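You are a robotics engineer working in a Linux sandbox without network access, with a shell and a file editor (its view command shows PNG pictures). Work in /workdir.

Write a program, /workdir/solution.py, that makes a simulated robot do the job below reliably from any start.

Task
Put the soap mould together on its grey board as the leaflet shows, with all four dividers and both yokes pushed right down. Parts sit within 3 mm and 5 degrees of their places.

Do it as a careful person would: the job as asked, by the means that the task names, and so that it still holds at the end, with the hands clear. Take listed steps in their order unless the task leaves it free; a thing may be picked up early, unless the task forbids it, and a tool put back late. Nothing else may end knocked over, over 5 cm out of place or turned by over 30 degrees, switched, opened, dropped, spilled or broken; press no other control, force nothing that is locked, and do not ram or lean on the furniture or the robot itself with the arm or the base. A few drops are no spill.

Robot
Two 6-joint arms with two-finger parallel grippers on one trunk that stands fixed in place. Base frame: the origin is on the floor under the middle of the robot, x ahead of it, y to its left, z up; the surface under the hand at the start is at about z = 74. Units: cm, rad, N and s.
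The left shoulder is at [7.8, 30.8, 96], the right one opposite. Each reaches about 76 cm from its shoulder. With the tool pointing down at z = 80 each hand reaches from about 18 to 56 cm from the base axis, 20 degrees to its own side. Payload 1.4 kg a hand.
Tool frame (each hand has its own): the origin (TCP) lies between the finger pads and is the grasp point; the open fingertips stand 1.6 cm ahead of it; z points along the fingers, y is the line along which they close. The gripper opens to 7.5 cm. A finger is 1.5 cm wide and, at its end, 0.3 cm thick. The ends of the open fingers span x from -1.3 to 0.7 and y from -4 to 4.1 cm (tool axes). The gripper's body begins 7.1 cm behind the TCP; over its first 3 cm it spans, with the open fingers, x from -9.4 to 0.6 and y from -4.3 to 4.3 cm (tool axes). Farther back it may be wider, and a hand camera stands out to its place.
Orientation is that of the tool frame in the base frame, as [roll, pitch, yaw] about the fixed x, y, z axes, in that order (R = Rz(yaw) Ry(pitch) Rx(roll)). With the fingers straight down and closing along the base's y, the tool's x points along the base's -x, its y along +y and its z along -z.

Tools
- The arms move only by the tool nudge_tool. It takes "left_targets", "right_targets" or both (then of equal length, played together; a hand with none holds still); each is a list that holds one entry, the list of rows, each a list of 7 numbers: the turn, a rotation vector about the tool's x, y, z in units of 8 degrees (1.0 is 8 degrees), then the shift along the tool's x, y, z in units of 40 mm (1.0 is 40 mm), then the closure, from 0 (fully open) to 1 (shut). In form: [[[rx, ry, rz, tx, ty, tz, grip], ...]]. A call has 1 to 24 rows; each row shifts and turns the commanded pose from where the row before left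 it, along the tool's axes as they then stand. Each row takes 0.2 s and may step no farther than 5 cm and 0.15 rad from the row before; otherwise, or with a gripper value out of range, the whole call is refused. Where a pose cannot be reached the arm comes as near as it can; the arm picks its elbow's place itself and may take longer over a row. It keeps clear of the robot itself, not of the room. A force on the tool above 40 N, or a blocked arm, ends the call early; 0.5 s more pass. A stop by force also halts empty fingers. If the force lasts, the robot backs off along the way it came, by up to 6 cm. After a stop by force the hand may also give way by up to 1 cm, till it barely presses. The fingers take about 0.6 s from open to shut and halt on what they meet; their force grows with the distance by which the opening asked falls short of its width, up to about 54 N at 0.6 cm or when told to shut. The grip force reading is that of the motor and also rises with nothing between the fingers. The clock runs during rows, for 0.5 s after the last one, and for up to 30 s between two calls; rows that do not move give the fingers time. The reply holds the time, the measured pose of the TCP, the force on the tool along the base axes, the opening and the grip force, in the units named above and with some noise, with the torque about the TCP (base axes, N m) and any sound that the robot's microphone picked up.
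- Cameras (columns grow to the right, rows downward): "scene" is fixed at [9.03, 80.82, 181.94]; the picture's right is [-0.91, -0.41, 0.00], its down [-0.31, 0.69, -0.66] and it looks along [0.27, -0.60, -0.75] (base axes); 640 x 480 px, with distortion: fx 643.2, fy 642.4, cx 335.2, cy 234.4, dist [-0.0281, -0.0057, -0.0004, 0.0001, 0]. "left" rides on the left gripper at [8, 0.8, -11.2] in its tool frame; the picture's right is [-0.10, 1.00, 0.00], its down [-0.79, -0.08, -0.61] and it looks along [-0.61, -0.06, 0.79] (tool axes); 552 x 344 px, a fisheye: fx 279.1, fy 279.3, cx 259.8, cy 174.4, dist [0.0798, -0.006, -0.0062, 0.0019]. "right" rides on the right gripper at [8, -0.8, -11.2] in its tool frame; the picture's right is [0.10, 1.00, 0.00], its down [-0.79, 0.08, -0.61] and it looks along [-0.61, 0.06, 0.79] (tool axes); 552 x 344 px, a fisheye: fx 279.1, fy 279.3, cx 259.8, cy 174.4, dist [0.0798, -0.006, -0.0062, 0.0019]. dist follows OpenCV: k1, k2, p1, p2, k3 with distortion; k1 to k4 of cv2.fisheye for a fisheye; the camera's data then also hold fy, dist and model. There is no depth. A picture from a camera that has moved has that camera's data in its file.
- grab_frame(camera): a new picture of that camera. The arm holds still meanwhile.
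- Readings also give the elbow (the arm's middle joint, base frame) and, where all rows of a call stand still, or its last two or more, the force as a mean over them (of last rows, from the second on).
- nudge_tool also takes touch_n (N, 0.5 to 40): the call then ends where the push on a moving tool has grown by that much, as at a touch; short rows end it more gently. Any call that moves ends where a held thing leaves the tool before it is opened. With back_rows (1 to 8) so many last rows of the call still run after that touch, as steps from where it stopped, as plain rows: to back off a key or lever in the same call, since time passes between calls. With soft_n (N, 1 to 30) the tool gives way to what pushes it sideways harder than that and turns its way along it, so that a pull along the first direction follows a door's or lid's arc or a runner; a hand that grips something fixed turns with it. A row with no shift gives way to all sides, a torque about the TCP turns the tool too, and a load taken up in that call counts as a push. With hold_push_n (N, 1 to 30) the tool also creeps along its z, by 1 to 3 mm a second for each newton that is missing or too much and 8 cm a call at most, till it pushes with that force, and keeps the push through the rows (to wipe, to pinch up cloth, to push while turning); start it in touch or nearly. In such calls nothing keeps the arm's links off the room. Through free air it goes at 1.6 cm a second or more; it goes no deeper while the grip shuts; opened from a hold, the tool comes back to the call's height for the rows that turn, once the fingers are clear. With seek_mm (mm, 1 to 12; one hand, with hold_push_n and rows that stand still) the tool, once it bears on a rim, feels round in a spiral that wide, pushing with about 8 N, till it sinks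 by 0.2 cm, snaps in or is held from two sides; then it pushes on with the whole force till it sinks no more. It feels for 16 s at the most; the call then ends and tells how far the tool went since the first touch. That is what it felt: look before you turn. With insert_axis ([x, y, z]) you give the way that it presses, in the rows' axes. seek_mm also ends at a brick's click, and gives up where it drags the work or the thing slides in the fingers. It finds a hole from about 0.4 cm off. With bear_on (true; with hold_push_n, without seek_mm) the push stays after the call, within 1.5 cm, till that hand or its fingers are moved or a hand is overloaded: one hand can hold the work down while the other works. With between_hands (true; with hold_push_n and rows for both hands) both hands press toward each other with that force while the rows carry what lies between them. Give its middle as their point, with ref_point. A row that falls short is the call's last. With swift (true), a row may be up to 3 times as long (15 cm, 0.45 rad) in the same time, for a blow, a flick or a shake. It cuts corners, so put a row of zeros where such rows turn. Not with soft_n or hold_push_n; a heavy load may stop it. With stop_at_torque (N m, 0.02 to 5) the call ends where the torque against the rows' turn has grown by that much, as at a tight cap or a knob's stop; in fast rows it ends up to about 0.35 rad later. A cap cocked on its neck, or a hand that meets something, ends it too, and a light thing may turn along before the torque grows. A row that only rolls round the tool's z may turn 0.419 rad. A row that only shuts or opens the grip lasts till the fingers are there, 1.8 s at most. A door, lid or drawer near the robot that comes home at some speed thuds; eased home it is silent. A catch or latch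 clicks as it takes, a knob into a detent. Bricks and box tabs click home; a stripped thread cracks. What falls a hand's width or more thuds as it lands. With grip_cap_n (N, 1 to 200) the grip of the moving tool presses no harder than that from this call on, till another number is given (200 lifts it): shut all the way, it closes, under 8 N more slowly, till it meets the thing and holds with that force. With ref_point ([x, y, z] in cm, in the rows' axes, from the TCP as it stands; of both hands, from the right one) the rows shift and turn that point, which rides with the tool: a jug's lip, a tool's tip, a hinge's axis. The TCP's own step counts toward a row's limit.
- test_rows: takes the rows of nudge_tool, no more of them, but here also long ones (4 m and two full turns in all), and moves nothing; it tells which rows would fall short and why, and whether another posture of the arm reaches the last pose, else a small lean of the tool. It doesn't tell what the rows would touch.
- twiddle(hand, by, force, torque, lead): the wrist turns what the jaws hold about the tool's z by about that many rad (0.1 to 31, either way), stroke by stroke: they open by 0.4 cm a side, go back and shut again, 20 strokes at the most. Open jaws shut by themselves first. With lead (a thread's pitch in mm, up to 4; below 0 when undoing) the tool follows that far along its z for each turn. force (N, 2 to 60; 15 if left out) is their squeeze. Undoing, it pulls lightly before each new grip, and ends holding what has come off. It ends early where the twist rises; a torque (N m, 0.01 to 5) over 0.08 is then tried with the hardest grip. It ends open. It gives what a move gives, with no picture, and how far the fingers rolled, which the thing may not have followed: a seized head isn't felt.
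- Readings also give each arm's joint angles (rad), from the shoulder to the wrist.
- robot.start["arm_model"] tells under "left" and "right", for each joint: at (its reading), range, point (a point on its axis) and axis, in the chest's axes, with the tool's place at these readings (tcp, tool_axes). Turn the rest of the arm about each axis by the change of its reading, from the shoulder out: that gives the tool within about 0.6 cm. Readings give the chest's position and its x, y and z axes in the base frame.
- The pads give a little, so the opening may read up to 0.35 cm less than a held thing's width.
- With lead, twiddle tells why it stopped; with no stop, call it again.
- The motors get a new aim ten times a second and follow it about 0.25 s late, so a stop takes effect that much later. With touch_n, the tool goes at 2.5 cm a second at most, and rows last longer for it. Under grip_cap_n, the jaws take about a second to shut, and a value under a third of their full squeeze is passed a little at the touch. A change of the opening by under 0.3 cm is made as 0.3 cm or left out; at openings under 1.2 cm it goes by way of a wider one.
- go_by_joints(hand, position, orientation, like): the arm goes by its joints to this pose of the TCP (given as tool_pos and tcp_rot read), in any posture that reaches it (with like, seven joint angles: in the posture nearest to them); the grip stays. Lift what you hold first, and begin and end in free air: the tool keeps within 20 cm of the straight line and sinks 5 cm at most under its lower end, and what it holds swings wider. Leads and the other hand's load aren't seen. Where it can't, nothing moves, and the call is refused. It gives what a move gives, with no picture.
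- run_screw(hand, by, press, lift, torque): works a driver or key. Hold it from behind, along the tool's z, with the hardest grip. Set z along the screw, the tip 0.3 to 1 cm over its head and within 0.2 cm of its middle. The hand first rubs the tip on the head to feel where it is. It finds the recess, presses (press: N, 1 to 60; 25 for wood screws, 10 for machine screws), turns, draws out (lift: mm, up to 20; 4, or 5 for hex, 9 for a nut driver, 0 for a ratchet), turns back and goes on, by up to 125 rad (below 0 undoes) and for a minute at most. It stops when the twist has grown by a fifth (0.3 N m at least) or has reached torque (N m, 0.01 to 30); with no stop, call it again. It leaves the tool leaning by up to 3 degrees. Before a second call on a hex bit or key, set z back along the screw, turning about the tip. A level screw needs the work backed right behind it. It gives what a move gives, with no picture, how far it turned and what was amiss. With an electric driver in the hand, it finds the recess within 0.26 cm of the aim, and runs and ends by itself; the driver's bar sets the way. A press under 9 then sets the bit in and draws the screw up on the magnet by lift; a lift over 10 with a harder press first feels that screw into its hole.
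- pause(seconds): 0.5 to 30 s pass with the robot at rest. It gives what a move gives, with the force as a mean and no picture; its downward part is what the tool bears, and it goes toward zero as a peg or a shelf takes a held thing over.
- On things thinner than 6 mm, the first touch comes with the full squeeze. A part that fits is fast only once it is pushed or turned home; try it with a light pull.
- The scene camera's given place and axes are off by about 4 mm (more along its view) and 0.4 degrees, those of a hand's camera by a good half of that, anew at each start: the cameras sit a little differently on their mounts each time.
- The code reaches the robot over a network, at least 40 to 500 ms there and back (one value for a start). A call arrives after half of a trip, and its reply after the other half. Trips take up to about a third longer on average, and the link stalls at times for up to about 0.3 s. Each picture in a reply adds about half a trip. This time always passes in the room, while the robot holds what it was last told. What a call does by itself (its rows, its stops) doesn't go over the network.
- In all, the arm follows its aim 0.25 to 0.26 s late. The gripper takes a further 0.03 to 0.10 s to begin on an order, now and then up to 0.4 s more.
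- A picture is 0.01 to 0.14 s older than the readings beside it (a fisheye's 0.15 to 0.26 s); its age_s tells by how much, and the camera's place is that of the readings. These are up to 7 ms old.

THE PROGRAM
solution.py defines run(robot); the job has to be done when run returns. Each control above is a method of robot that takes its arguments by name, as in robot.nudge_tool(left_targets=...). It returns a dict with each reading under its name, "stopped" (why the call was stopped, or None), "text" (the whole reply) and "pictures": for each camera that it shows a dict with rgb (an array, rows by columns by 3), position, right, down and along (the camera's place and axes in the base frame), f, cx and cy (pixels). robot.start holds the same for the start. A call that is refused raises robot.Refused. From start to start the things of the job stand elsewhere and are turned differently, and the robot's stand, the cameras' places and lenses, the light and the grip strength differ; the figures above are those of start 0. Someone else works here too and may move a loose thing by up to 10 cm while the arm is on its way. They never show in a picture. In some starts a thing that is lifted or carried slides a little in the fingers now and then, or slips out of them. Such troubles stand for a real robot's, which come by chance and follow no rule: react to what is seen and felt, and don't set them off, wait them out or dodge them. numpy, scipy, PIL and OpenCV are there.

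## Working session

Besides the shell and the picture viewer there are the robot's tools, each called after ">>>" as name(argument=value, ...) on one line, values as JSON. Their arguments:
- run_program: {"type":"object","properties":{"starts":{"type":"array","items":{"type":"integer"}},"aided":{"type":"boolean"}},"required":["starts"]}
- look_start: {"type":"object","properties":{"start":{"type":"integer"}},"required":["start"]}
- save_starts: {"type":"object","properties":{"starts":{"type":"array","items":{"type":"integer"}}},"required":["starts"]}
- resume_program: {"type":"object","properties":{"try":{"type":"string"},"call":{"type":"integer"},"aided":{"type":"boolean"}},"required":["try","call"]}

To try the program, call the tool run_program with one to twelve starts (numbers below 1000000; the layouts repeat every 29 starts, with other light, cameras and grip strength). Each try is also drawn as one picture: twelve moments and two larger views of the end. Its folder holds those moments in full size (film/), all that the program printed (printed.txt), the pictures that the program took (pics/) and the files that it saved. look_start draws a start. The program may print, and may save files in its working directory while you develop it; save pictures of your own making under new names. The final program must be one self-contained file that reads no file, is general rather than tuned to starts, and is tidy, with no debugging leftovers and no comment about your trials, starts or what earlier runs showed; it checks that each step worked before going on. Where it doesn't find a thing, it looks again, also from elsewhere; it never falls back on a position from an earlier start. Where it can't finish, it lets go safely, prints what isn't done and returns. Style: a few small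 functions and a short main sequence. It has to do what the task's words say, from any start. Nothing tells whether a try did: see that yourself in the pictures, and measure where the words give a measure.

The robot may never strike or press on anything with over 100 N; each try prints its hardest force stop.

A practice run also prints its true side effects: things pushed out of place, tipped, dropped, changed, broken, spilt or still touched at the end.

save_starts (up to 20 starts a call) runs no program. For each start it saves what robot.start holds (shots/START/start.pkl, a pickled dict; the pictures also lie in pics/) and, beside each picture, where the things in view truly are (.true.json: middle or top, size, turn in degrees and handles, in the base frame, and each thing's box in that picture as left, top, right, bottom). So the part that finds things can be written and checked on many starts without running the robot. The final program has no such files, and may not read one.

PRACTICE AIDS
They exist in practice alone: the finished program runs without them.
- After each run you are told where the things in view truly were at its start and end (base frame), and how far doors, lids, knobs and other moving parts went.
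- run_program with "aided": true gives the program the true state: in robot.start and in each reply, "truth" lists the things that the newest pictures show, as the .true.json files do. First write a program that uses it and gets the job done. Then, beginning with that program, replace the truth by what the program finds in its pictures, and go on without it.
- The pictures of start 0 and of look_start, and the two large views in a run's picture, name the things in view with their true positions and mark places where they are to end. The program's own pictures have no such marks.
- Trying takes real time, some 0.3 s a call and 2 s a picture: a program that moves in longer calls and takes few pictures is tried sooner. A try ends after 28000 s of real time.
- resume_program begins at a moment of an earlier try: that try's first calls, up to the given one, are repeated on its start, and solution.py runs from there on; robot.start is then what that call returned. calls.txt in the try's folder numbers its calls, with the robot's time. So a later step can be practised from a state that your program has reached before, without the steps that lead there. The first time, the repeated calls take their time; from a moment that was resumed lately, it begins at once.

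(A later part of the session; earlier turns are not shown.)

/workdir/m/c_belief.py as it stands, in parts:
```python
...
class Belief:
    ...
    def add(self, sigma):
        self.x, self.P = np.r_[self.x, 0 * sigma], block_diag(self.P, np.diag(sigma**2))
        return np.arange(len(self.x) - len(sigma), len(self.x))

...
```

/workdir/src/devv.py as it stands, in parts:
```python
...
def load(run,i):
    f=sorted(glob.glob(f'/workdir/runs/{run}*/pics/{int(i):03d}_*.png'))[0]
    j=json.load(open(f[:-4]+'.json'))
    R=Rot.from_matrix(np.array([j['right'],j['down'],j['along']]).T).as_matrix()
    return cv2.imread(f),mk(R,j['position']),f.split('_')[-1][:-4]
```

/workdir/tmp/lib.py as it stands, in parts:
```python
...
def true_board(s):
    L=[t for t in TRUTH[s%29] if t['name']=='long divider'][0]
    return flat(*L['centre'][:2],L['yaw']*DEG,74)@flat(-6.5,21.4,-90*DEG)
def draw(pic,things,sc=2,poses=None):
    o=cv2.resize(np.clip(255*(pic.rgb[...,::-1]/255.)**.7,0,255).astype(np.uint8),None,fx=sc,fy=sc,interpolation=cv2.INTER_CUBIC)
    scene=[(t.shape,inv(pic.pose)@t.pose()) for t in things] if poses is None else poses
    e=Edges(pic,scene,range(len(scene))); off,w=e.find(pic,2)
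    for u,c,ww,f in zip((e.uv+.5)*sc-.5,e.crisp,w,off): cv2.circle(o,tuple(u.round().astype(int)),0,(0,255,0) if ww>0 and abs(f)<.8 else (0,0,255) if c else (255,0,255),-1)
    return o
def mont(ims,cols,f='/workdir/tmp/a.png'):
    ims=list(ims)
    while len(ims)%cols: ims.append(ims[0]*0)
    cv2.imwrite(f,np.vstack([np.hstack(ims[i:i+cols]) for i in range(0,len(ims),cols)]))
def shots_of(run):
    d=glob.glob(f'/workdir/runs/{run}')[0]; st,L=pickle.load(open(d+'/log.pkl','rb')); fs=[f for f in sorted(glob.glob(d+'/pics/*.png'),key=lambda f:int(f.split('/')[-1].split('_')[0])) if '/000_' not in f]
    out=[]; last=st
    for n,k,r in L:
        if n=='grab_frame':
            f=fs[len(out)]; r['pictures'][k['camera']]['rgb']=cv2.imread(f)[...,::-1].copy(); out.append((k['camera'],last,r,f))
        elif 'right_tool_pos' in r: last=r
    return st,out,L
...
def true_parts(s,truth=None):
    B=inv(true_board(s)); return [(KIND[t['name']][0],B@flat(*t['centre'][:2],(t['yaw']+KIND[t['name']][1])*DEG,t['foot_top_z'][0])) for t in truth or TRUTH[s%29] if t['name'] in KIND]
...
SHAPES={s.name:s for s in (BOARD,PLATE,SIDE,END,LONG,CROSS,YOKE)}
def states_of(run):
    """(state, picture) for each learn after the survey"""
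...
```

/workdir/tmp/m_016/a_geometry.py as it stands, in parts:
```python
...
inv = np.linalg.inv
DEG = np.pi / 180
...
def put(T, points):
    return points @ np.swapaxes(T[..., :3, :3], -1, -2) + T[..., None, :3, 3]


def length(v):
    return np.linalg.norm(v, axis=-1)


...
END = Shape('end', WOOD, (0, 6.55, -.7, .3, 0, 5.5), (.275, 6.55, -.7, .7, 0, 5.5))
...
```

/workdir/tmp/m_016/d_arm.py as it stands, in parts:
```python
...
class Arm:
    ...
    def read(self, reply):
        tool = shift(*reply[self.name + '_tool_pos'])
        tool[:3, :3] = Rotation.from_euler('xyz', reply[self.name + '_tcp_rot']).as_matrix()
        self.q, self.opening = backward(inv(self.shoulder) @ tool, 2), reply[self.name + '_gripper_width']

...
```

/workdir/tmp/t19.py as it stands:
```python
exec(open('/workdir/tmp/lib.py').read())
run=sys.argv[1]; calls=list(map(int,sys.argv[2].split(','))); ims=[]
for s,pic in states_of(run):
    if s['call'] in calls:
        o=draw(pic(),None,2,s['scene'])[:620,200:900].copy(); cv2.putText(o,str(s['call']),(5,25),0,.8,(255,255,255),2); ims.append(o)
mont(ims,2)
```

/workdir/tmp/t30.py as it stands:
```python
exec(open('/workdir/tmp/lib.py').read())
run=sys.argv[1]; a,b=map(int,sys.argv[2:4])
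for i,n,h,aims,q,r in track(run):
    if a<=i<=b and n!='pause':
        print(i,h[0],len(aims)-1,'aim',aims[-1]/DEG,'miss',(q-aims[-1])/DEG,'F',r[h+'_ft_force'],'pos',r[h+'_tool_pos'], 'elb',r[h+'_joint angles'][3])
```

```bash
cd /workdir; python3 tmp/t30.py 020_start42 45 108; head -40 runs/020_start42/notes.txt | cut -c1-150
```

```text
47 l 5 aim [-25.69  28.57 123.77  -0.28  11.08  22.26] miss [ 0.1  -0.72 -0.18  0.23 -0.11 -0.13] F [0.1, 0.6, 2.0] pos [42.06, 14.44, 77.63] elb 2.157
48 l 2 aim [-25.62  28.07 123.7   -0.13  10.94  22.26] miss [ 0.01 -0.22 -0.06 -0.08  0.03 -0.05] F [-1.7, 1.1, 0.9] pos [42.09, 14.41, 77.64] elb 2.157
49 l 11 aim [-25.4   18.34 119.22  12.5   10.75  22.02] miss [ 0.05  1.66  0.75  0.31  0.04 -0.02] F [-0.3, 0.2, -2.6] pos [41.66, 14.77, 82.66] elb 2.094
52 l 23 aim [-26.76  69.31  33.96  55.53 -25.59 -61.2 ] miss [ 0.12 -0.34  0.52  0.25  1.43  0.54] F [-0.7, -0.4, -0.5] pos [56.73, 0.87, 82.27] elb 0.6
55 l 7 aim [-26.24  69.54  37.79  51.09 -25.72 -61.09] miss [-0.06  0.13 -1.27  1.78  0.81  0.21] F [0.2, -0.7, 0.4] pos [56.95, 0.91, 80.83] elb 0.635
56 l 7 aim [-26.58  69.21  38.22  50.68 -25.77 -60.86] miss [ 0.07  0.45 -0.3   1.    0.53  0.07] F [3.3, -0.3, 2.3] pos [56.68, 0.68, 80.22] elb 0.66
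57 l 10 aim [-26.33  68.89  38.28  50.63 -25.2  -60.98] miss [ 0.11  0.65 -1.15  1.76  0.35  0.04] F [5.6, -3.4, -0.6] pos [56.97, 1.0, 80.67] elb 0.653
58 l 7 aim [-26.63  68.62  38.65  50.31 -25.78 -60.64] miss [ 0.12  0.49 -0.92  1.58  0.81  0.11] F [1.4, -0.2, 0.2] pos [56.83, 0.69, 80.82] elb 0.653
61 l 7 aim [-26.29  68.34  39.19  49.87 -25.65 -61.26] miss [-0.06  0.56  0.26  0.55  0.74  0.42] F [5.2, -2.4, -0.1] pos [56.86, 0.89, 80.24] elb 0.684
62 l 8 aim [-26.53  68.24  38.82  50.2  -25.8  -61.25] miss [ 0.05 -0.12  0.18  0.96  0.77 -0.  ] F [-4.7, 2.6, -0.6] pos [56.9, 0.69, 81.19] elb 0.675
63 l 5 aim [-26.33  68.48  38.58  50.26 -25.52 -60.67] miss [-0.06 -0.07 -0.36  1.23  0.57 -0.16] F [1.0, -0.1, -0.7] pos [57.04, 0.74, 81.29] elb 0.668
64 l 5 aim [-26.45  68.6   38.66  50.19 -25.69 -61.18] miss [ 0.07  0.12 -0.29  1.14  0.62  0.02] F [0.4, -0.6, -0.4] pos [56.98, 0.75, 80.93] elb 0.667
67 l 6 aim [-26.54  68.42  39.07  49.8  -25.22 -60.56] miss [ 0.07  0.32 -1.03  1.66  0.56 -0.2 ] F [1.7, -1.1, -0.2] pos [57.04, 0.74, 81.05] elb 0.67
68 l 6 aim [-26.39  68.34  39.37  49.59 -25.86 -61.09] miss [-0.01  0.04 -0.68  1.54  0.47  0.29] F [0.2, 0.0, 4.4] pos [56.92, 0.64, 81.12] elb 0.675
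69 l 6 aim [-26.48  68.41  39.42  49.51 -25.17 -61.07] miss [-0.01 -0.1  -0.56  1.62  0.01  0.27] F [-1.2, -0.4, 2.7] pos [56.87, 0.65, 81.09] elb 0.675
70 l 6 aim [-26.35  68.5   39.39  49.43 -25.09 -61.08] miss [ 0.02  0.06 -1.08  2.12 -0.07  0.22] F [2.3, -0.6, 2.3] pos [56.95, 0.79, 81.09] elb 0.667
73 l 3 aim [-26.3   65.97  35.95  53.61 -25.44 -60.99] miss [0.05 2.01 0.02 0.59 0.27 0.17] F [10.6, -4.5, -1.3] pos [57.03, 0.83, 82.66] elb 0.627
76 l 11 aim [-27.95  72.2   32.23  53.9  -21.49 -59.82] miss [ 0.82 -1.16 -1.13  1.67 -1.43 -0.4 ] F [-8.7, 6.8, 3.3] pos [57.46, 0.31, 82.07] elb 0.546
79 l 2 aim [-27.34  70.28  30.9   55.17 -22.9  -60.02] miss [ 0.3   0.2   1.05  0.   -0.24 -0.16] F [-5.9, 3.2, -0.7] pos [57.44, 0.36, 82.21] elb 0.552
80 l 9 aim [-28.04  70.74  30.26  56.02 -20.92 -60.23] miss [ 0.41  1.49 -3.19  2.57 -0.47  0.06] F [6.7, -1.6, 1.6] pos [57.46, 0.24, 82.7] elb 0.469
81 l 10 aim [-28.08  70.99  30.54  55.68 -20.77 -60.3 ] miss [ 0.34  0.79 -1.57  1.72 -0.29  0.05] F [6.6, -2.2, 2.5] pos [57.34, 0.29, 82.21] elb 0.511
82 l 7 aim [-28.06  71.41  30.58  55.81 -20.88 -60.1 ] miss [ 0.27 -0.24 -0.25  0.68  0.05 -0.07] F [-3.0, 2.6, 2.2] pos [57.34, 0.31, 82.16] elb 0.531
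83 l 7 aim [-27.99  71.83  30.15  56.23 -21.35 -60.26] miss [ 0.27  1.6  -4.48  3.07  0.44 -0.02] F [-0.8, 0.8, 3.2] pos [57.44, 0.3, 82.18] elb 0.452
86 l 7 aim [-28.14  72.51  28.33  57.24 -21.07 -59.99] miss [ 0.35  0.57 -2.07  1.79  0.2  -0.17] F [5.3, -0.6, 3.0] pos [57.39, 0.27, 82.23] elb 0.466
87 l 7 aim [-28.09  72.83  28.52  57.3  -21.14 -60.23] miss [ 0.34  1.23 -4.18  2.78  0.2  -0.  ] F [3.6, -0.5, 4.1] pos [57.44, 0.26, 82.2] elb 0.429
88 l 7 aim [-28.14  72.73  28.87  56.93 -20.96 -60.09] miss [ 0.31  3.11 -8.18  5.48  0.05 -0.01] F [1.8, -0.6, 2.0] pos [57.34, 0.22, 82.18] elb 0.382
89 l 6 aim [-28.02  72.32  29.28  56.52 -20.99 -60.44] miss [ 0.21  0.97 -3.45  3.14  0.12  0.22] F [0.8, -0.7, 0.2] pos [57.25, 0.32, 82.19] elb 0.459
92 l 6 aim [-28.14  72.92  28.84  56.76 -20.57 -60.41] miss [ 0.28  0.97 -4.25  3.47 -0.25  0.25] F [5.3, -2.0, 3.5] pos [57.3, 0.25, 82.21] elb 0.429
93 l 7 aim [-28.11  73.1   29.08  56.55 -20.52 -60.28] miss [ 0.29 -0.13 -2.44  2.56 -0.31  0.09] F [2.7, -2.3, 4.1] pos [57.24, 0.31, 82.12] elb 0.473
94 l 6 aim [-28.16  73.53  28.84  56.75 -20.47 -60.18] miss [ 0.32 -0.4  -2.5   2.5  -0.36  0.01] F [3.1, -1.6, 5.5] pos [57.25, 0.29, 82.11] elb 0.463
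95 l 6 aim [-28.15  73.99  28.68  56.91 -20.42 -60.19] miss [ 0.29 -0.03 -3.94  3.26 -0.34  0.02] F [-2.3, 1.8, 3.8] pos [57.27, 0.28, 82.07] elb 0.429
98 l 9 aim [-28.52  76.97  29.38  55.41 -19.67 -59.9 ] miss [ 0.58 -3.8  -2.69  3.42 -0.87 -0.21] F [0.5, 1.0, 13.1] pos [57.26, 0.26, 81.91] elb 0.469
101 l 2 aim [-28.31  75.05  27.4   57.88 -20.24 -60.05] miss [ 0.4  -0.7  -3.3   2.67 -0.42  0.01] F [3.4, -0.8, 6.1] pos [57.23, 0.26, 81.98] elb 0.41
102 l 7 aim [-28.49  74.93  27.1   57.61 -19.61 -60.46] miss [ 0.58  0.53 -5.46  4.14 -0.95  0.26] F [-4.1, 5.1, 4.1] pos [57.38, 0.23, 82.09] elb 0.386
103 l 7 aim [-28.55  75.06  27.31  57.4  -19.37 -60.13] miss [ 0.63 -0.68 -3.48  3.14 -1.13 -0.02] F [2.7, -0.1, 7.7] pos [57.35, 0.25, 82.1] elb 0.421
104 l 7 aim [-28.61  75.52  27.09  57.62 -19.16 -60.2 ] miss [ 0.65  1.08 -7.68  5.16 -1.23  0.04] F [-1.7, 2.7, 5.6] pos [57.46, 0.19, 82.06] elb 0.353
105 l 6 aim [-28.66  75.12  27.47  57.23 -18.99 -60.2 ] miss [ 0.68  0.42 -5.98  4.6  -1.25  0.  ] F [-4.6, 4.6, 4.0] pos [57.39, 0.25, 82.07] elb 0.396
[43] MOVE side L6.0/30 tight in7 c16
[46]   seen 245.0 0.95 [ 0.01 -0.03 -0.01 -0.04 -0.01 -0.07]
[47]   down [ 0.11 -0.   -0.01  0.03  0.05 -0.14]
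[51]   load 93.0 0.95 open 1.56 [ 0.02 -0.01 -0.02 -0.15 -0.04  0.1 ] 0.0
[54]   load 88.0 0.92 open 1.56 [ 0.01 -0.01 -0.03 -0.09 -0.01  0.06] 0.08
[55]     miss [ 2.22 -0.65  0.24 13.66 15.47]
[56]     miss [-0.15  3.28  2.9   8.3   9.12]
[57]     miss [ 3.17 -0.97  0.05 11.87 13.94]
[58]     miss [-0.11  0.23  1.42 14.44 15.11]
[60]   load 86.0 0.83 open 1.56 [ 0.02 -0.01 -0.03 -0.05 -0.05  0.02] 0.06
[60]     SEEN [-0.43  0.52  1.74 14.34 14.98]
[61]     miss [1.67 0.51 1.31 8.39 9.52]
[62]     miss [-0.63  1.72 -0.09 18.97 18.73]
[63]     miss [-0.14 -1.54 -0.96 20.16 19.66]
[64]     miss [ 0.02  0.41 -0.57 16.3  16.13]
[66]   load 90.0 0.87 open 1.56 [ 0.02 -0.01 -0.04 -0.02 -0.03 -0.01] 0.01
[66]     SEEN [ 0.24  0.88 -0.33 16.3  16.26]
[67]     miss [ 0.19 -1.35 -0.6  16.64 17.71]
[68]     miss [-1.21  0.84  0.5  19.67 17.72]
[69]     miss [-0.96  1.34  0.99 18.5  17.68]
[70]     miss [ 0.48  0.18  0.37 18.27 17.75]
[72]   load 90.0 0.21 open 1.56 [ 0.02 -0.01 -0.04 -0.   -0.03 -0.01] 0.36
[75]   load 87.0 0.29 open 1.56 [ 0.02 -0.01 -0.04  0.02 -0.03 -0.02] 0.29
[75]   SLID [ 0.36 -0.    0.02 -0.   -3.5  -0.  ]
[75]   load 91.0 0.44 open 1.56 [ 0.38 -0.02  0.03  0.02 -3.23 -0.05]
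[75]     SEEN [ 1.27  1.2  -0.72 42.98 26.67]
[76]   sink 0.5 [-2.56 -5.68 -5.56 31.46 23.01]
[78]   load 93.0 0.35 open 1.56 [ 0.37 -0.01  0.04  0.02 -3.82 -0.02] 0.0
[78]   DIP 1.15 [-3.38 -6.19 -6.31 35.71 23.54] 0 0
[80]     miss [-3.19 -6.54 -6.43 36.69 31.18]
[81]     miss [-2.37 -5.04 -5.22 30.26 26.76]
[82]     miss [-2.09 -5.56 -5.25 29.41 26.39]
[83]     miss [-2.11 -6.07 -6.09 29.03 26.71]
[85]   load 96.0 0.38 open 1.56 [ 0.36 -0.01  0.06  0.03 -4.05 -0.01] 0.14
[85]     SEEN [-2.06 -5.56 -5.65 28.82 25.68]
[86]     miss [-2.35 -5.29 -5.1  29.12 25.98]
[87]     miss [-2.45 -5.52 -5.58 28.77 25.67]
[88]     miss [-2.69 -4.42 -4.22 27.75 25.68]
[89]     miss [-1.72 -3.41 -3.55 27.96 25.8 ]
[91]   load 95.0 0.36 open 1.56 [ 0.35 -0.01  0.07  0.03 -4.25 -0.01] 0.09
```

```bash
cd /workdir; cat tmp/t23.py; cat tmp/t18.py; python3 tmp/t23.py 020_start42 020_start55 020_start32 020_start38 2>&1 | cut -c1-170 | head -90
```

```text
exec(open('/workdir/tmp/lib.py').read())
for run in sys.argv[1:]:
  s0=int(run.split('start')[1]); B=inv(true_board(s0)); first=None
  for s,pic in states_of(run):
    held=[t for t in s['things'] if t[4]]
    if not held or not s['truth']: first=None; continue
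    t=held[0]; sh=SHAPES[t[0]]; c=put(t[1],np.array([[0,0,sh.height/2]]))[0]
    tr=[u for u in s['truth'] if u['name'].endswith(t[0])]
    if not tr: continue
    u=min(tr,key=lambda u:length(c-put(B,np.array([u['centre']]))[0])); tc=put(B,np.array([u['centre']]))
    if length(tc[0]-c)>2.5: continue
    if first is None:
        print(); print(s0,t[0],s['arm'],end=': '); first=inv(s['eye'])@t[1]; last=np.array([0,0,0]); 
    ref=s['eye']@first; d=put(inv(ref),tc)[0]-(0,0,sh.height/2); span=u['foot_top_z'][1]-u['foot_top_z'][0]
    now=np.array([d[0]*10,d[2]*10,(span-sh.height)/(2*sh.half_length)/DEG])
    if abs(now[:2]-last[:2]).max()>1.9: print('[%d] x%.0f z%.0f tilt%.1f(ref %.1f est %.1f)'%(s['call'],*now,np.arcsin(ref[2,0])/DEG,np.arcsin(t[1][2,0])/DEG),end=' '); last=now
exec(open('/workdir/tmp/lib.py').read())
from collections import defaultdict
for s0 in (14,11,8):
  B=inv(true_board(s0)); prev=None
  for s,pic in states_of(f'016_start{s0}'):
    held=[t for t in s['things'] if t[4]]
    if not held or not s['truth']: prev=None; continue
    t=held[0]; c=put(t[1],np.array([[0,0,SHAPES[t[0]].height/2]]))[0]
    tr=[put(B,np.array([u['centre']]))[0] for u in s['truth'] if u['name'].endswith(t[0])]
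    if not tr: continue
    e=min((c-u for u in tr),key=length)
    if length(e)>2: continue
    if prev is None: print(); print(s0,t[0],s['arm'],'z err mm:',end=' ')
    prev=1; print('%.1f'%(e[2]*10),end=' ')

42 side left: [66] x-2 z-0 tilt0.4(ref -0.0 est -0.0) [72] x-1 z-17 tilt0.2(ref -0.1 est -0.1) [78] x1 z-15 tilt0.4(ref 1.2 est -2.5) [85] x0 z-12 tilt0.4(ref 3.3 est -0.
32 side left: [51] x-1 z-2 tilt1.6(ref 0.8 est 0.5) 
```

```bash
cd /workdir; python3 tmp/t19.py 020_start42 66,72,75,78
```

```text
(no output)
```

View /workdir/tmp/a.png

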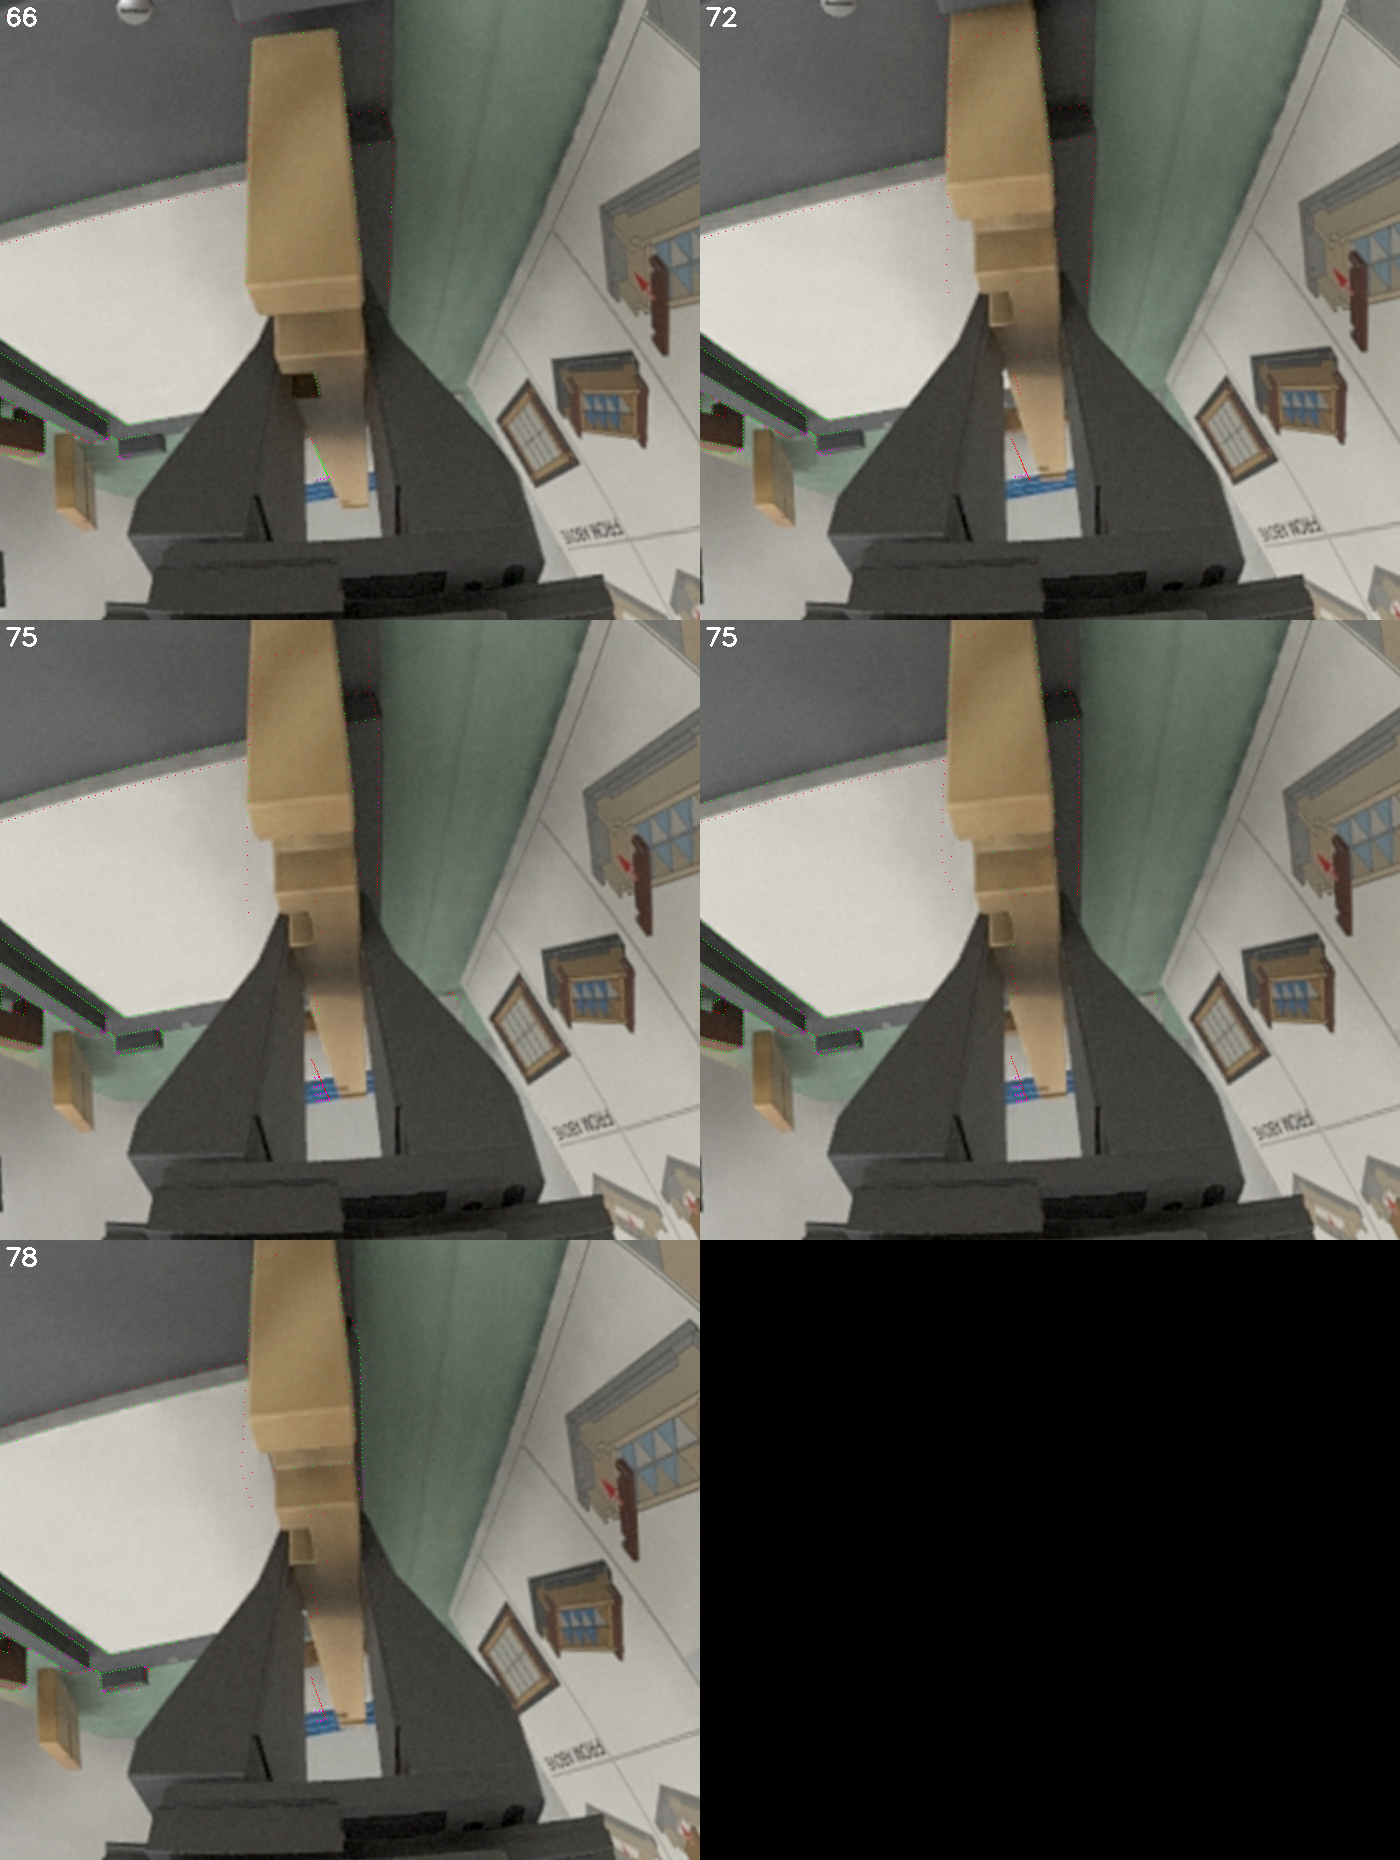

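```bash
cd /workdir; cat > tmp/t31.py <<'E'
exec(open('/workdir/tmp/lib.py').read())
ims=[]
for run,a,b in (('020_start31',345,356),('020_start34',158,169),('020_start52',170,181)):
    seen=set()
    for s,pic in states_of(run):
        if a<=s['call']<=b and s['call'] not in seen:
            seen.add(s['call']); o=draw(pic(),None,1,s['scene']); cv2.putText(o,run[-2:]+' '+str(s['call']),(5,25),0,.8,(255,255,255),2); ims.append(cv2.resize(o,None,fx=.75,fy=.75,interpolation=cv2.INTER_AREA))
    print(seen)
mont(ims,4)
E
python3 tmp/t31.py; python3 - <<'E'
import pickle
st,L=pickle.load(open('/workdir/runs/020_start42/log.pkl','rb'))
print(st.keys()); print(L[60][2]['text'])
E
```

```text
{345, 356, 350, 353}
{169, 163, 166, 158}
{178, 170, 181, 175}
dict_keys(['stopped', 'text', 't', 'left_tool_pos', 'left_tcp_rot', 'left_ft_force', 'left_torque', 'left_gripper_width', 'left_grip_force', 'left_joint angles', 'left_elbow', 'right_tool_pos', 'right_tcp_rot', 'right_ft_force', 'right_torque', 'right_gripper_width', 'right_grip_force', 'right_joint angles', 'right_elbow', 'chest position', 'chest axes', 'truth', 'pictures', 'arm_model'])
t: 112.3
left_tool_pos: [56.86, 0.89, 80.24]
left_tcp_rot: [2.995, 0.546, 1.496]
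left_ft_force: [5.2, -2.4, -0.1]
left_torque: [0.15, 0.04, 0.06]
left_gripper_width: 1.56
left_grip_force: 51.5
left_joint angles: [0.459, 1.206, 0.0, 0.684, 0.883, 1.134, -1.063]
left_elbow: [29.91, 18.21, 105.41]
right_tool_pos: [25.67, -30.26, 100.97]
right_tcp_rot: [-3.133, -0.025, -3.14]
right_ft_force: [0.6, 0.4, -1.0]
right_torque: [0.04, 0.01, -0.01]
right_gripper_width: 7.5
right_grip_force: 0.1
right_joint angles: [-0.005, -0.093, 0.0, 1.801, 1.459, 1.58, -0.007]
right_elbow: [5.58, -30.0, 122.3]
left joints allow a turn about the tool's z of: [0.873, -0.349]
chest position: [0.0, 0.01, 96.0]
chest axes: [[1.0, 0.0, 0.0], [0.0, 1.0, 0.0], [0.0, 0.0, 1.0]]
```

View /workdir/tmp/a.png

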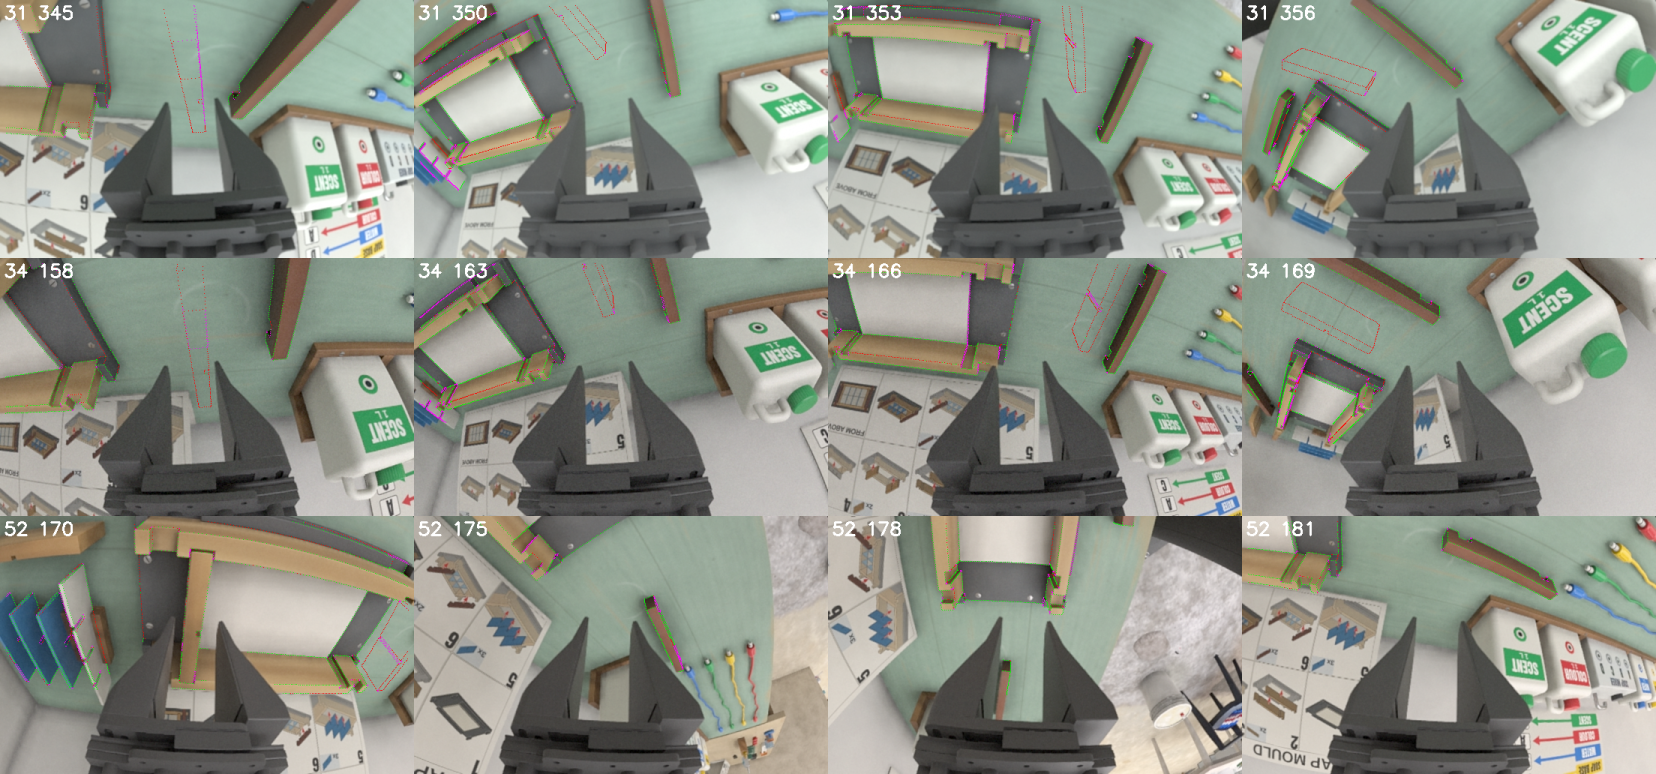

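```bash
cd /workdir; cat > tmp/t32.py <<'E'
exec(open('/workdir/tmp/lib.py').read())
for s0 in (29,30,31,34,35,46,52):
    st,L=pickle.load(open(f'/workdir/runs/020_start{s0}/log.pkl','rb'))
    S=pickle.load(open(f'/workdir/runs/020_start{s0}/states.pkl','rb'))
    print(s0,'true',[p[:2,3] for sh,p in true_parts(s0) if sh is END])
    last=None
    for s in S:
        e=[t[1][:2,3] for t in s['things'] if t[0]=='end' and not t[4] and t[5] is None]
        if last is None or len(e)!=len(last) or any(length(a-b)>1 for a,b in zip(e,last)): print('   ',s['call'],e,[(int(t[2]),round(float(t[3]),2)) for t in s['things'] if t[0]=='end' and not t[4] and t[5] is None]); last=e
        if s['call']>200: break
E
python3 tmp/t32.py | cut -c1-200
```

```text
29 true [array([16.5, -4.6]), array([27.5, -7. ])]
    43 [array([-28.83,   8.41]), array([-29.74,  15.63])] [(35, 0.03), (27, 1.0)]
    132 [array([-28.83,   8.4 ])] [(134, 0.01)]
    173 [array([-28.88,   8.33]), array([16.5, -4.5])] [(134, 0.01), (0, 0.0)]
    183 [array([16.45, -4.58])] [(0, 0.0)]
    189 [array([16.45, -4.58]), array([-15.75,  -6.75])] [(0, 0.0), (3, 1.0)]
    193 [array([16.45, -4.58])] [(55, 0.98)]
30 true [array([33.6, -9.5]), array([ 19.8, -15.2])]
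31 true [array([ 28.8, -14.5]), array([32.6, -7.3])]
    43 [array([-23.13,   1.27]), array([-19.85,  -7.77])] [(45, 0.91), (26, 1.0)]
34 true [array([21.9, -7.3]), array([ 26. , -15.4])]
    43 [array([-25.47,   4.78]), array([-25.47,  -4.79])] [(19, 1.0), (21, 0.71)]
    163 [array([-25.52,  -4.78])] [(96, 0.0)]
35 true [array([38.23,  0.84]), array([30.66, -9.83])]
    45 [array([-22.02,   6.17]), array([-21.64,  -3.73])] [(0, 0.0), (71, 0.63)]
    111 [array([-22.03,   6.17])] [(263, 0.0)]
    150 [array([-22.09,   6.19]), array([38.  ,  0.75])] [(263, 0.01), (0, 0.0)]
    158 [array([-22.1 ,   6.19])] [(0, 0.0)]
    192 [] []
46 true [array([ 24.5, -14. ]), array([32.5, -4.7])]
52 true [array([25.29, -6.16]), array([36.53, -9.2 ])]
    42 [array([36.59, -9.18]), array([-20.02,   2.69])] [(0, 0.0), (15, 0.4)]
    135 [array([-20. ,   2.7])] [(0, 0.0)]
    175 [] []
```

```bash
cd /workdir; cat > tmp/t33.py <<'E'
exec(open('/workdir/tmp/lib.py').read())
import os
for run in sys.argv[2:]:
  if not os.path.exists(f'/workdir/runs/{run}/log.pkl'): continue
  s0=int(run.split('start')[1]); B=inv(true_board(s0)); first=None
  for s,pic in states_of(run):
    held=[t for t in s['things'] if t[4]]
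    if not held or not s['truth'] or held[0][0]!=sys.argv[1]: first=None; continue
    t=held[0]; sh=SHAPES[t[0]]; c=put(t[1],np.array([[0,0,sh.height/2]]))[0]
    tr=[u for u in s['truth'] if u['name'].endswith(t[0])]
    if not tr: continue
    u=min(tr,key=lambda u:length(c-put(B,np.array([u['centre']]))[0])); tc=put(B,np.array([u['centre']]))[0]
    if length(tc-c)>2.5: continue
    if first is None: print(); print(s0,t[0],s['arm'],end=': '); first=0
    first+=1
    span=u['foot_top_z'][1]-u['foot_top_z'][0]; roll=abs(t[1][2,1])
    far=np.sign((inv(t[1])@s['eye'])[0,3])*-1
    if first<9: print('%.1f/%.1f z%.0f |'%((span-sh.height*np.sqrt(1-roll**2)-2*sh.half_width*roll)/(2*sh.half_length)/DEG,-far*np.arcsin(t[1][2,0])/DEG,(c-tc)[2]*10),end=' ')
E
python3 tmp/t33.py side $(ls runs | grep 020) | cut -c1-190; python3 -c "
import pickle
st=pickle.load(open('/workdir/shots/0/start.pkl','rb'))
m=st['arm_model']['left']
print(m if not isinstance(m,dict) else [j['range'] for j in m['joints']] if 'joints' in m else m.keys())"
```

```text
29 side left: 2.2/1.9 z1 | 1.6/1.5 z-0 | -0.0/0.1 z0 | -0.0/-0.1 z1 | -0.0/-0.1 z0 | 0.2/-0.1 z-0 | -0.0/-0.0 z-0 | 
29 side right: 1.7/1.8 z-0 | 2.6/2.7 z-0 | 2.6/1.3 z2 | 2.0/1.1 z0 | 0.8/-0.0 z1 | 0.8/0.1 z1 | 1.0/-0.0 z1 | 0.6/-0.3 z1 | 
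31 side left: 1.4/1.5 z1 | 2.0/2.2 z0 | 2.0/3.6 z-2 | 0.6/0.5 z-2 | 0.8/-0.2 z-1 | 0.2/0.2 z-1 | 0.6/-0.2 z-1 | 0.6/-0.4 z-1 | 
31 side left: 0.7/-0.9 z2 | 1.0/0.9 z0 | 0.6/0.6 z0 | -0.0/0.3 z-0 | 0.4/-0.1 z-0 | 0.6/-0.2 z0 | 0.2/-0.0 z0 | 0.4/-0.1 z0 | 
32 side left: 1.0/0.2 z1 | 1.6/0.5 z3 | 1.2/-0.1 z3 | -0.0/-0.9 z2 | 0.6/-0.5 z4 | 0.8/-0.1 z4 | 0.8/-0.1 z4 | 0.2/-0.5 z3 | 
34 side left: 1.2/1.2 z1 | 1.2/1.1 z2 | 0.2/0.2 z0 | 0.2/0.1 z-0 | -0.0/-0.0 z0 | -0.1/0.0 z0 | 0.2/0.0 z1 | -0.0/0.1 z1 | 
34 side left: 0.2/-0.1 z1 | 0.4/-0.1 z0 | 0.2/0.3 z0 | 0.4/-0.5 z1 | -0.0/-0.0 z0 | 0.4/-0.4 z1 | 0.2/-0.1 z1 | -0.0/-0.3 z1 | 
35 side right: 0.6/0.3 z1 | 1.2/0.8 z0 | 0.4/0.1 z-1 | 0.4/0.0 z-0 | 0.2/-0.1 z-0 | -0.0/-0.2 z1 | 
35 side right: -0.0/0.3 z-0 | 0.2/0.2 z-0 | 0.2/1.3 z-1 | 0.4/0.7 z-0 | 1.2/0.0 z-1 | 1.0/0.1 z-1 | 0.2/0.7 z-1 | 
42 side left: 1.4/1.4 z0 | 1.3/1.1 z1 | 0.1/0.1 z-0 | 0.1/-0.0 z1 | -0.1/-0.1 z17 | -0.1/-0.2 z18 | -0.1/-3.3 z20 | 0.1/-2.5 z18 | 
52 side right: 0.4/0.3 z2 | 0.1/0.4 z-1 | 0.4/0.1 z-1 | 0.4/0.0 z-1 | 0.2/0.1 z-0 | 0.2/0.3 z-1 | -0.0/0.3 z-1 | 
52 side right: 0.4/1.1 z2 | 0.4/0.9 z2 | 0.4/0.3 z2 | 0.8/0.9 z0 | 0.2/-0.2 z0 | -0.0/0.1 z0 | -0.0/0.2 z-0 | 0.4/0.1 z-0 | 
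dict_keys(['at', 'range', 'point', 'axis', 'slides', 'tcp', 'tool_axes'])
```

```bash
cd /workdir; python3 -c "
import pickle
st=pickle.load(open('/workdir/shots/0/start.pkl','rb'))
m=st['arm_model']['left']
print(m['range'])"; cat tmp/t10.py; grep -E "miss|SEEN|DIP|sink|load|SLID" runs/020_start55/notes.txt | head -70 | cut -c1-110
```

```text
[[-2.58309, 3.01942], [-1.53589, 2.05949], [0.0, 0.0], [0.03491, 3.05433], [-1.53589, 1.53589], [0.03491, 3.10669], [-2.05949, 2.05949]]
exec(open('/workdir/tmp/lib.py').read())
import os
SH={s.name:s for s in SEATS}
def load_world(s):
    f=glob.glob(f'/workdir/runs/01[12]_start{s}/world.pkl') or [f'/workdir/tmp/world{s}.pkl']
    x,P,origin,H,parts=pickle.load(open(f[0],'rb'))[:5]
    class R: start=pickle.load(open(f'/workdir/shots/{s}/start.pkl','rb'))
    w=World(R); n=len(w.belief.x); w.belief.x=x[:n].copy(); w.stand.origin=origin; w.set_heights(ndimage.grey_opening(H,2))
    for nm,T in parts: w.parts.append(Thing(w.belief,SH[nm],T,STANDING))
    for a in w.arms: a.tied=not(s in(6,23) and a.name=='left'); a.q=a.rest
    return w
def describe(m):
    g=m.grasp; lean=np.arcsin(abs(g[X,Z]))*np.sign(g[X,Z]*-g[X,X])/DEG; sh=m.part.shape
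    return '%s%s%.1f/%d%s%s%s%s c%.0f%s'%(sh.name[0],m.arm.name[0].upper(),sh.half_length-abs(g[X,3]),round(lean),' t%d'%round(m.tip/DEG) if m.tip else '',' shallow'*int(abs(sh.height-g[Z,3]-HOLDS[sh][1][0])>.1),' tight'*int(m.gap-2*sh.half_width-abs(m.tip/DEG)/25<1.5),' in%d'%round(-m.goal[Y,Z]/DEG) if m.goal[Y,Z] else '',m.cost,'*' if m.seat is None else '')
if __name__=='__main__':
  for s in map(int,sys.argv[1:]):
    w=load_world(s); o=[]; t=time.time(); tp=true_parts(s); E=[]
    for p in w.parts:
        T=p.pose(); m=np.pi*(2 if p.shape in GROOVED else 1)
        E.append(min((length(T[:2,3]-U[:2,3]),abs((heading(T)-heading(U)+m/2)%m-m/2)/DEG) for kk,U in tp if kk is p.shape))
    for shape in SEATS:
        for k in range(8):
            if all(p.seat is not None for p in w.parts if p.shape is shape): break
            try: m=next_move(w,shape)
            except Trouble as e: o.append(str(e)); break
            if shape not in (LONG,CROSS) or m.cost>3: o.append(describe(m))
            m.part.reset(m.goal if m.seat is None else m.seat,STANDING); m.part.seat=m.seat
    print(s,np.max(E,0).round(1),'|'.join(o),round(time.time()-t))
[51]   load 73.0 0.89 open 1.55 [ 0.08  0.03 -0.02 -0.06 -0.44  0.31] 0.04
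[54]   load 76.0 0.89 open 1.55 [ 0.07  0.04 -0.04 -0.07 -0.5   0.26] 0.0
[55]     miss [ 0.7   1.64  1.92 10.32 12.1 ]
[56]     miss [ 1.37  0.35  0.55 11.57 13.23]
[57]     miss [ 1.62  2.22  1.91 10.38 13.23]
[58]     miss [-0.17  0.34 -0.05 14.62 15.39]
[60]   load 62.0 0.76 open 1.55 [ 0.07  0.04 -0.05 -0.06 -0.61  0.25] 0.01
[60]     SEEN [ 0.54  0.33  0.08 15.58 15.89]
[61]   sink 0.5 [-1.13 -1.11 -0.08  8.99  8.7 ]
[63]   load 63.0 0.87 open 1.55 [ 0.08  0.04 -0.06 -0.11 -0.52  0.2 ] 0.01
[63]   DIP 1.15 [-0.56 -1.4  -0.05  8.41  8.65] 0 0
[65]     miss [-0.32  0.51  0.02 15.95 15.65]
[66]     miss [ 0.31  0.59  1.45 12.74 13.9 ]
[67]     miss [ 0.72  0.53  0.02 14.9  15.72]
[68]     miss [ 0.36 -0.12  1.29 13.14 14.01]
[70]   load 73.0 0.85 open 1.55 [ 0.08  0.03 -0.06 -0.16 -0.53  0.18] 0.01
[70]     SEEN [ 0.31 -0.18  1.33 13.05 13.84]
[71]     miss [ 1.43  0.54  0.67 12.23 12.95]
[72]     miss [-0.23  1.09  0.65 16.96 17.12]
[73]     miss [ 0.58 -0.54 -0.18 17.7  18.09]
[74]     miss [-2.48  0.25 -0.22 18.67 16.54]
[76]   load 61.0 0.75 open 1.55 [ 0.08  0.03 -0.06 -0.17 -0.48  0.16] 0.02
[76]     SEEN [-2.18  0.53  0.2  18.79 16.68]
[77]     miss [ 0.94  2.42  2.1  12.51 14.11]
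[78]     miss [-0.82 -0.54 -1.49 18.78 17.1 ]
[79]     miss [ 0.62 -1.12 -0.16 15.2  16.12]
[80]     miss [-1.46 -0.93 -1.86 18.46 17.39]
[82]   load 73.0 0.85 open 1.55 [ 0.09  0.03 -0.07 -0.21 -0.47  0.15] 0.01
[82]     SEEN [-1.38 -0.89 -1.72 18.59 17.5 ]
[83]   sink 0.5 [-1.48 -1.58 -0.76  8.45  7.98]
[84]   sink -0.15 [-1.28 -1.3  -1.03  5.86  4.8 ]
[86]   load 69.0 0.83 open 1.55 [ 0.1   0.02 -0.06 -0.24 -1.38  0.12] 0.24
[89]   load 65.0 0.75 open 1.55 [ 0.1   0.02 -0.05 -0.26 -1.58  0.12] 0.25
[89]   SLID [-0.09 -0.   -0.2  -0.   -4.9  -0.  ]
[89]   load 50.0 0.72 open 1.55 [ 0.16  0.02 -0.15 -0.27 -3.1   0.08]
[89]   DIP 1.15 [-4.52 -6.09 -5.28 36.95 20.81] 0 0
[91]     miss [-1.85 -1.81 -1.46 21.01 18.39]
[92]     miss [ 1.94  2.09  1.14 11.49 13.  ]
[93]     miss [ 1.54  1.    1.96 11.04 12.6 ]
[94]     miss [-0.41 -0.97 -0.68 19.48 18.38]
[96]   load 51.0 0.8 open 1.55 [ 0.15  0.02 -0.18 -0.27 -3.66  0.04] 0.07
[96]     SEEN [-0.93 -1.28 -0.69 21.22 17.41]
[97]     miss [ 0.59  0.53  1.21 13.7  14.53]
[98]     miss [-1.24 -1.29 -1.36 18.46 17.74]
[99]     miss [-2.04 -1.91 -1.77 21.41 19.25]
[100]     miss [-0.43 -0.44 -0.44 17.98 17.28]
[102]   load 51.0 0.82 open 1.55 [ 0.15  0.02 -0.19 -0.27 -3.8   0.02] 0.05
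[102]     SEEN [-0.67 -0.7  -0.43 18.5  16.98]
[103]     miss [-0.59 -0.76 -1.13 17.24 17.08]
[104]     miss [-0.74 -0.31 -0.04 17.49 15.98]
[106]   load 52.0 0.77 open 1.55 [ 0.15  0.02 -0.19 -0.27 -3.84 -0.  ] 0.04
[106]     SEEN [-1.18 -0.63 -0.28 18.03 15.73]
[107]   sink 0.5 [ 0.97 -1.44 -1.23  3.56  5.15]
[108]   sink -0.15 [-0.53 -1.09 -1.15  2.69  2.88]
[110]   load 37.0 0.81 open 1.55 [ 0.14  0.02 -0.18 -0.28 -4.39  0.  ] 0.48
[113]   load 36.0 0.81 open 1.55 [ 0.14  0.02 -0.18 -0.29 -4.5  -0.01] 0.45
[113]   SLID [0.08 0.   0.21 0.   1.4  0.  ]
[113]   load 34.0 0.85 open 1.55 [ 0.15  0.02 -0.23 -0.3  -5.46 -0.04]
[113]   DIP 1.15 [-1.8  -3.47 -3.33 23.93 14.95] 0 0
[115]     miss [-1.17 -2.27 -0.02 13.75 12.77]
[116]     miss [-1.92 -1.42 -1.97 23.29 21.53]
[117]     miss [ 0.35  0.87  0.88 14.03 14.22]
[118]     miss [-0.45 -1.09 -0.97 13.82 13.25]
[120]   load 39.0 0.87 open 1.55 [ 0.15  0.02 -0.19 -0.31 -5.3  -0.05] 0.64
[123]   load 39.0 0.85 open 1.55 [ 0.14  0.02 -0.15 -0.32 -5.25 -0.07] 0.69
[123]   SLID [0.09 0.   0.11 0.   0.7  0.  ]
[123]   load 40.0 0.95 open 1.55 [ 0.15  0.01 -0.04 -0.35 -6.   -0.16]
[123]     SEEN [-0.69 -0.6  -0.77 21.1  17.96]
```

```bash
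cd /workdir; cat > tmp/t34.py <<'E'
exec(open('/workdir/tmp/lib.py').read())
run=sys.argv[1]; a,b=map(int,sys.argv[2:4]); name=sys.argv[4]
st,S,L=shots_of(run); s0=int(run.split('start')[1]); B=inv(true_board(s0))
for i,(n,k,r) in enumerate(L):
    if a<=i+1<=b and n=='grab_frame':
        print(i+1,[(put(B,np.array([u['centre']]))[0],u['foot_top_z'],u['yaw']) for u in r.get('truth',[]) if name in u['name']])
calls=[i+1 for i,c in enumerate(L) if c[0]=='grab_frame']
if len(sys.argv)>5: mont([cv2.resize(cv2.imread(S[calls.index(int(c))][3])[:310,120:430],None,fx=1.5,fy=1.5,interpolation=cv2.INTER_CUBIC) for c in sys.argv[5].split(',')],3)
E
python3 tmp/t34.py 020_start55 50 125 side 82,86,89,106,110,123 | cut -c1-150
```

```text
51 [(array([-18.8,  -4.5,   2.8]), [74.0, 79.5], 6.0), (array([-24.5,  -4. ,   8.2]), [79.4, 85.0], 1.0)]
54 [(array([-18.8,  -4.5,   2.8]), [74.0, 79.5], 6.0), (array([0.1, 6.8, 6.6]), [77.6, 83.7], -90.0)]
60 [(array([-18.8,  -4.5,   2.8]), [74.0, 79.5], 6.0), (array([0.1, 6.6, 5.5]), [76.5, 82.4], -90.0)]
63 [(array([-18.8,  -4.5,   2.8]), [74.0, 79.5], 6.0), (array([0.2, 6.8, 4.8]), [75.8, 81.7], -90.0)]
70 [(array([-18.8,  -4.5,   2.8]), [74.0, 79.5], 6.0), (array([0.1, 6.6, 5.2]), [76.3, 82.2], -90.0)]
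76 [(array([-18.8,  -4.5,   2.8]), [74.0, 79.5], 6.0), (array([0.3, 6.6, 5.7]), [76.8, 82.5], -90.0)]
82 [(array([-18.8,  -4.5,   2.8]), [74.0, 79.5], 6.0), (array([0.3, 6.8, 5.7]), [76.8, 82.6], -90.0)]
86 [(array([-18.8,  -4.5,   2.8]), [74.0, 79.5], 6.0), (array([0.2, 6.8, 4.7]), [75.4, 82.0], -90.0)]
89 [(array([-18.8,  -4.5,   2.8]), [74.0, 79.5], 6.0), (array([0.6, 7.2, 6.6]), [77.1, 84.0], -90.0)]
96 [(array([-18.8,  -4.5,   2.8]), [74.0, 79.5], 6.0), (array([0.3, 6.8, 5.7]), [76.9, 82.4], -90.0)]
102 [(array([-18.8,  -4.5,   2.8]), [74.0, 79.5], 6.0), (array([0.2, 6.7, 5.5]), [76.6, 82.4], -90.0)]
106 [(array([-18.8,  -4.5,   2.8]), [74.0, 79.5], 6.0), (array([0.3, 6.7, 5.4]), [76.5, 82.3], -90.0)]
110 [(array([-18.8,  -4.5,   2.8]), [74.0, 79.5], 6.0), (array([0.1, 6.8, 4.2]), [75.4, 80.9], -90.0)]
113 [(array([-18.8,  -4.5,   2.8]), [74.0, 79.5], 6.0), (array([0.3, 7. , 5.5]), [76.7, 82.4], -90.0)]
120 [(array([-18.8,  -4.5,   2.8]), [74.0, 79.5], 6.0), (array([0.1, 6.6, 4.9]), [76.1, 81.8], -90.0)]
123 [(array([-18.8,  -4.5,   2.8]), [74.0, 79.5], 6.0), (array([0.1, 6.7, 5.8]), [77.0, 82.6], -90.0)]
```

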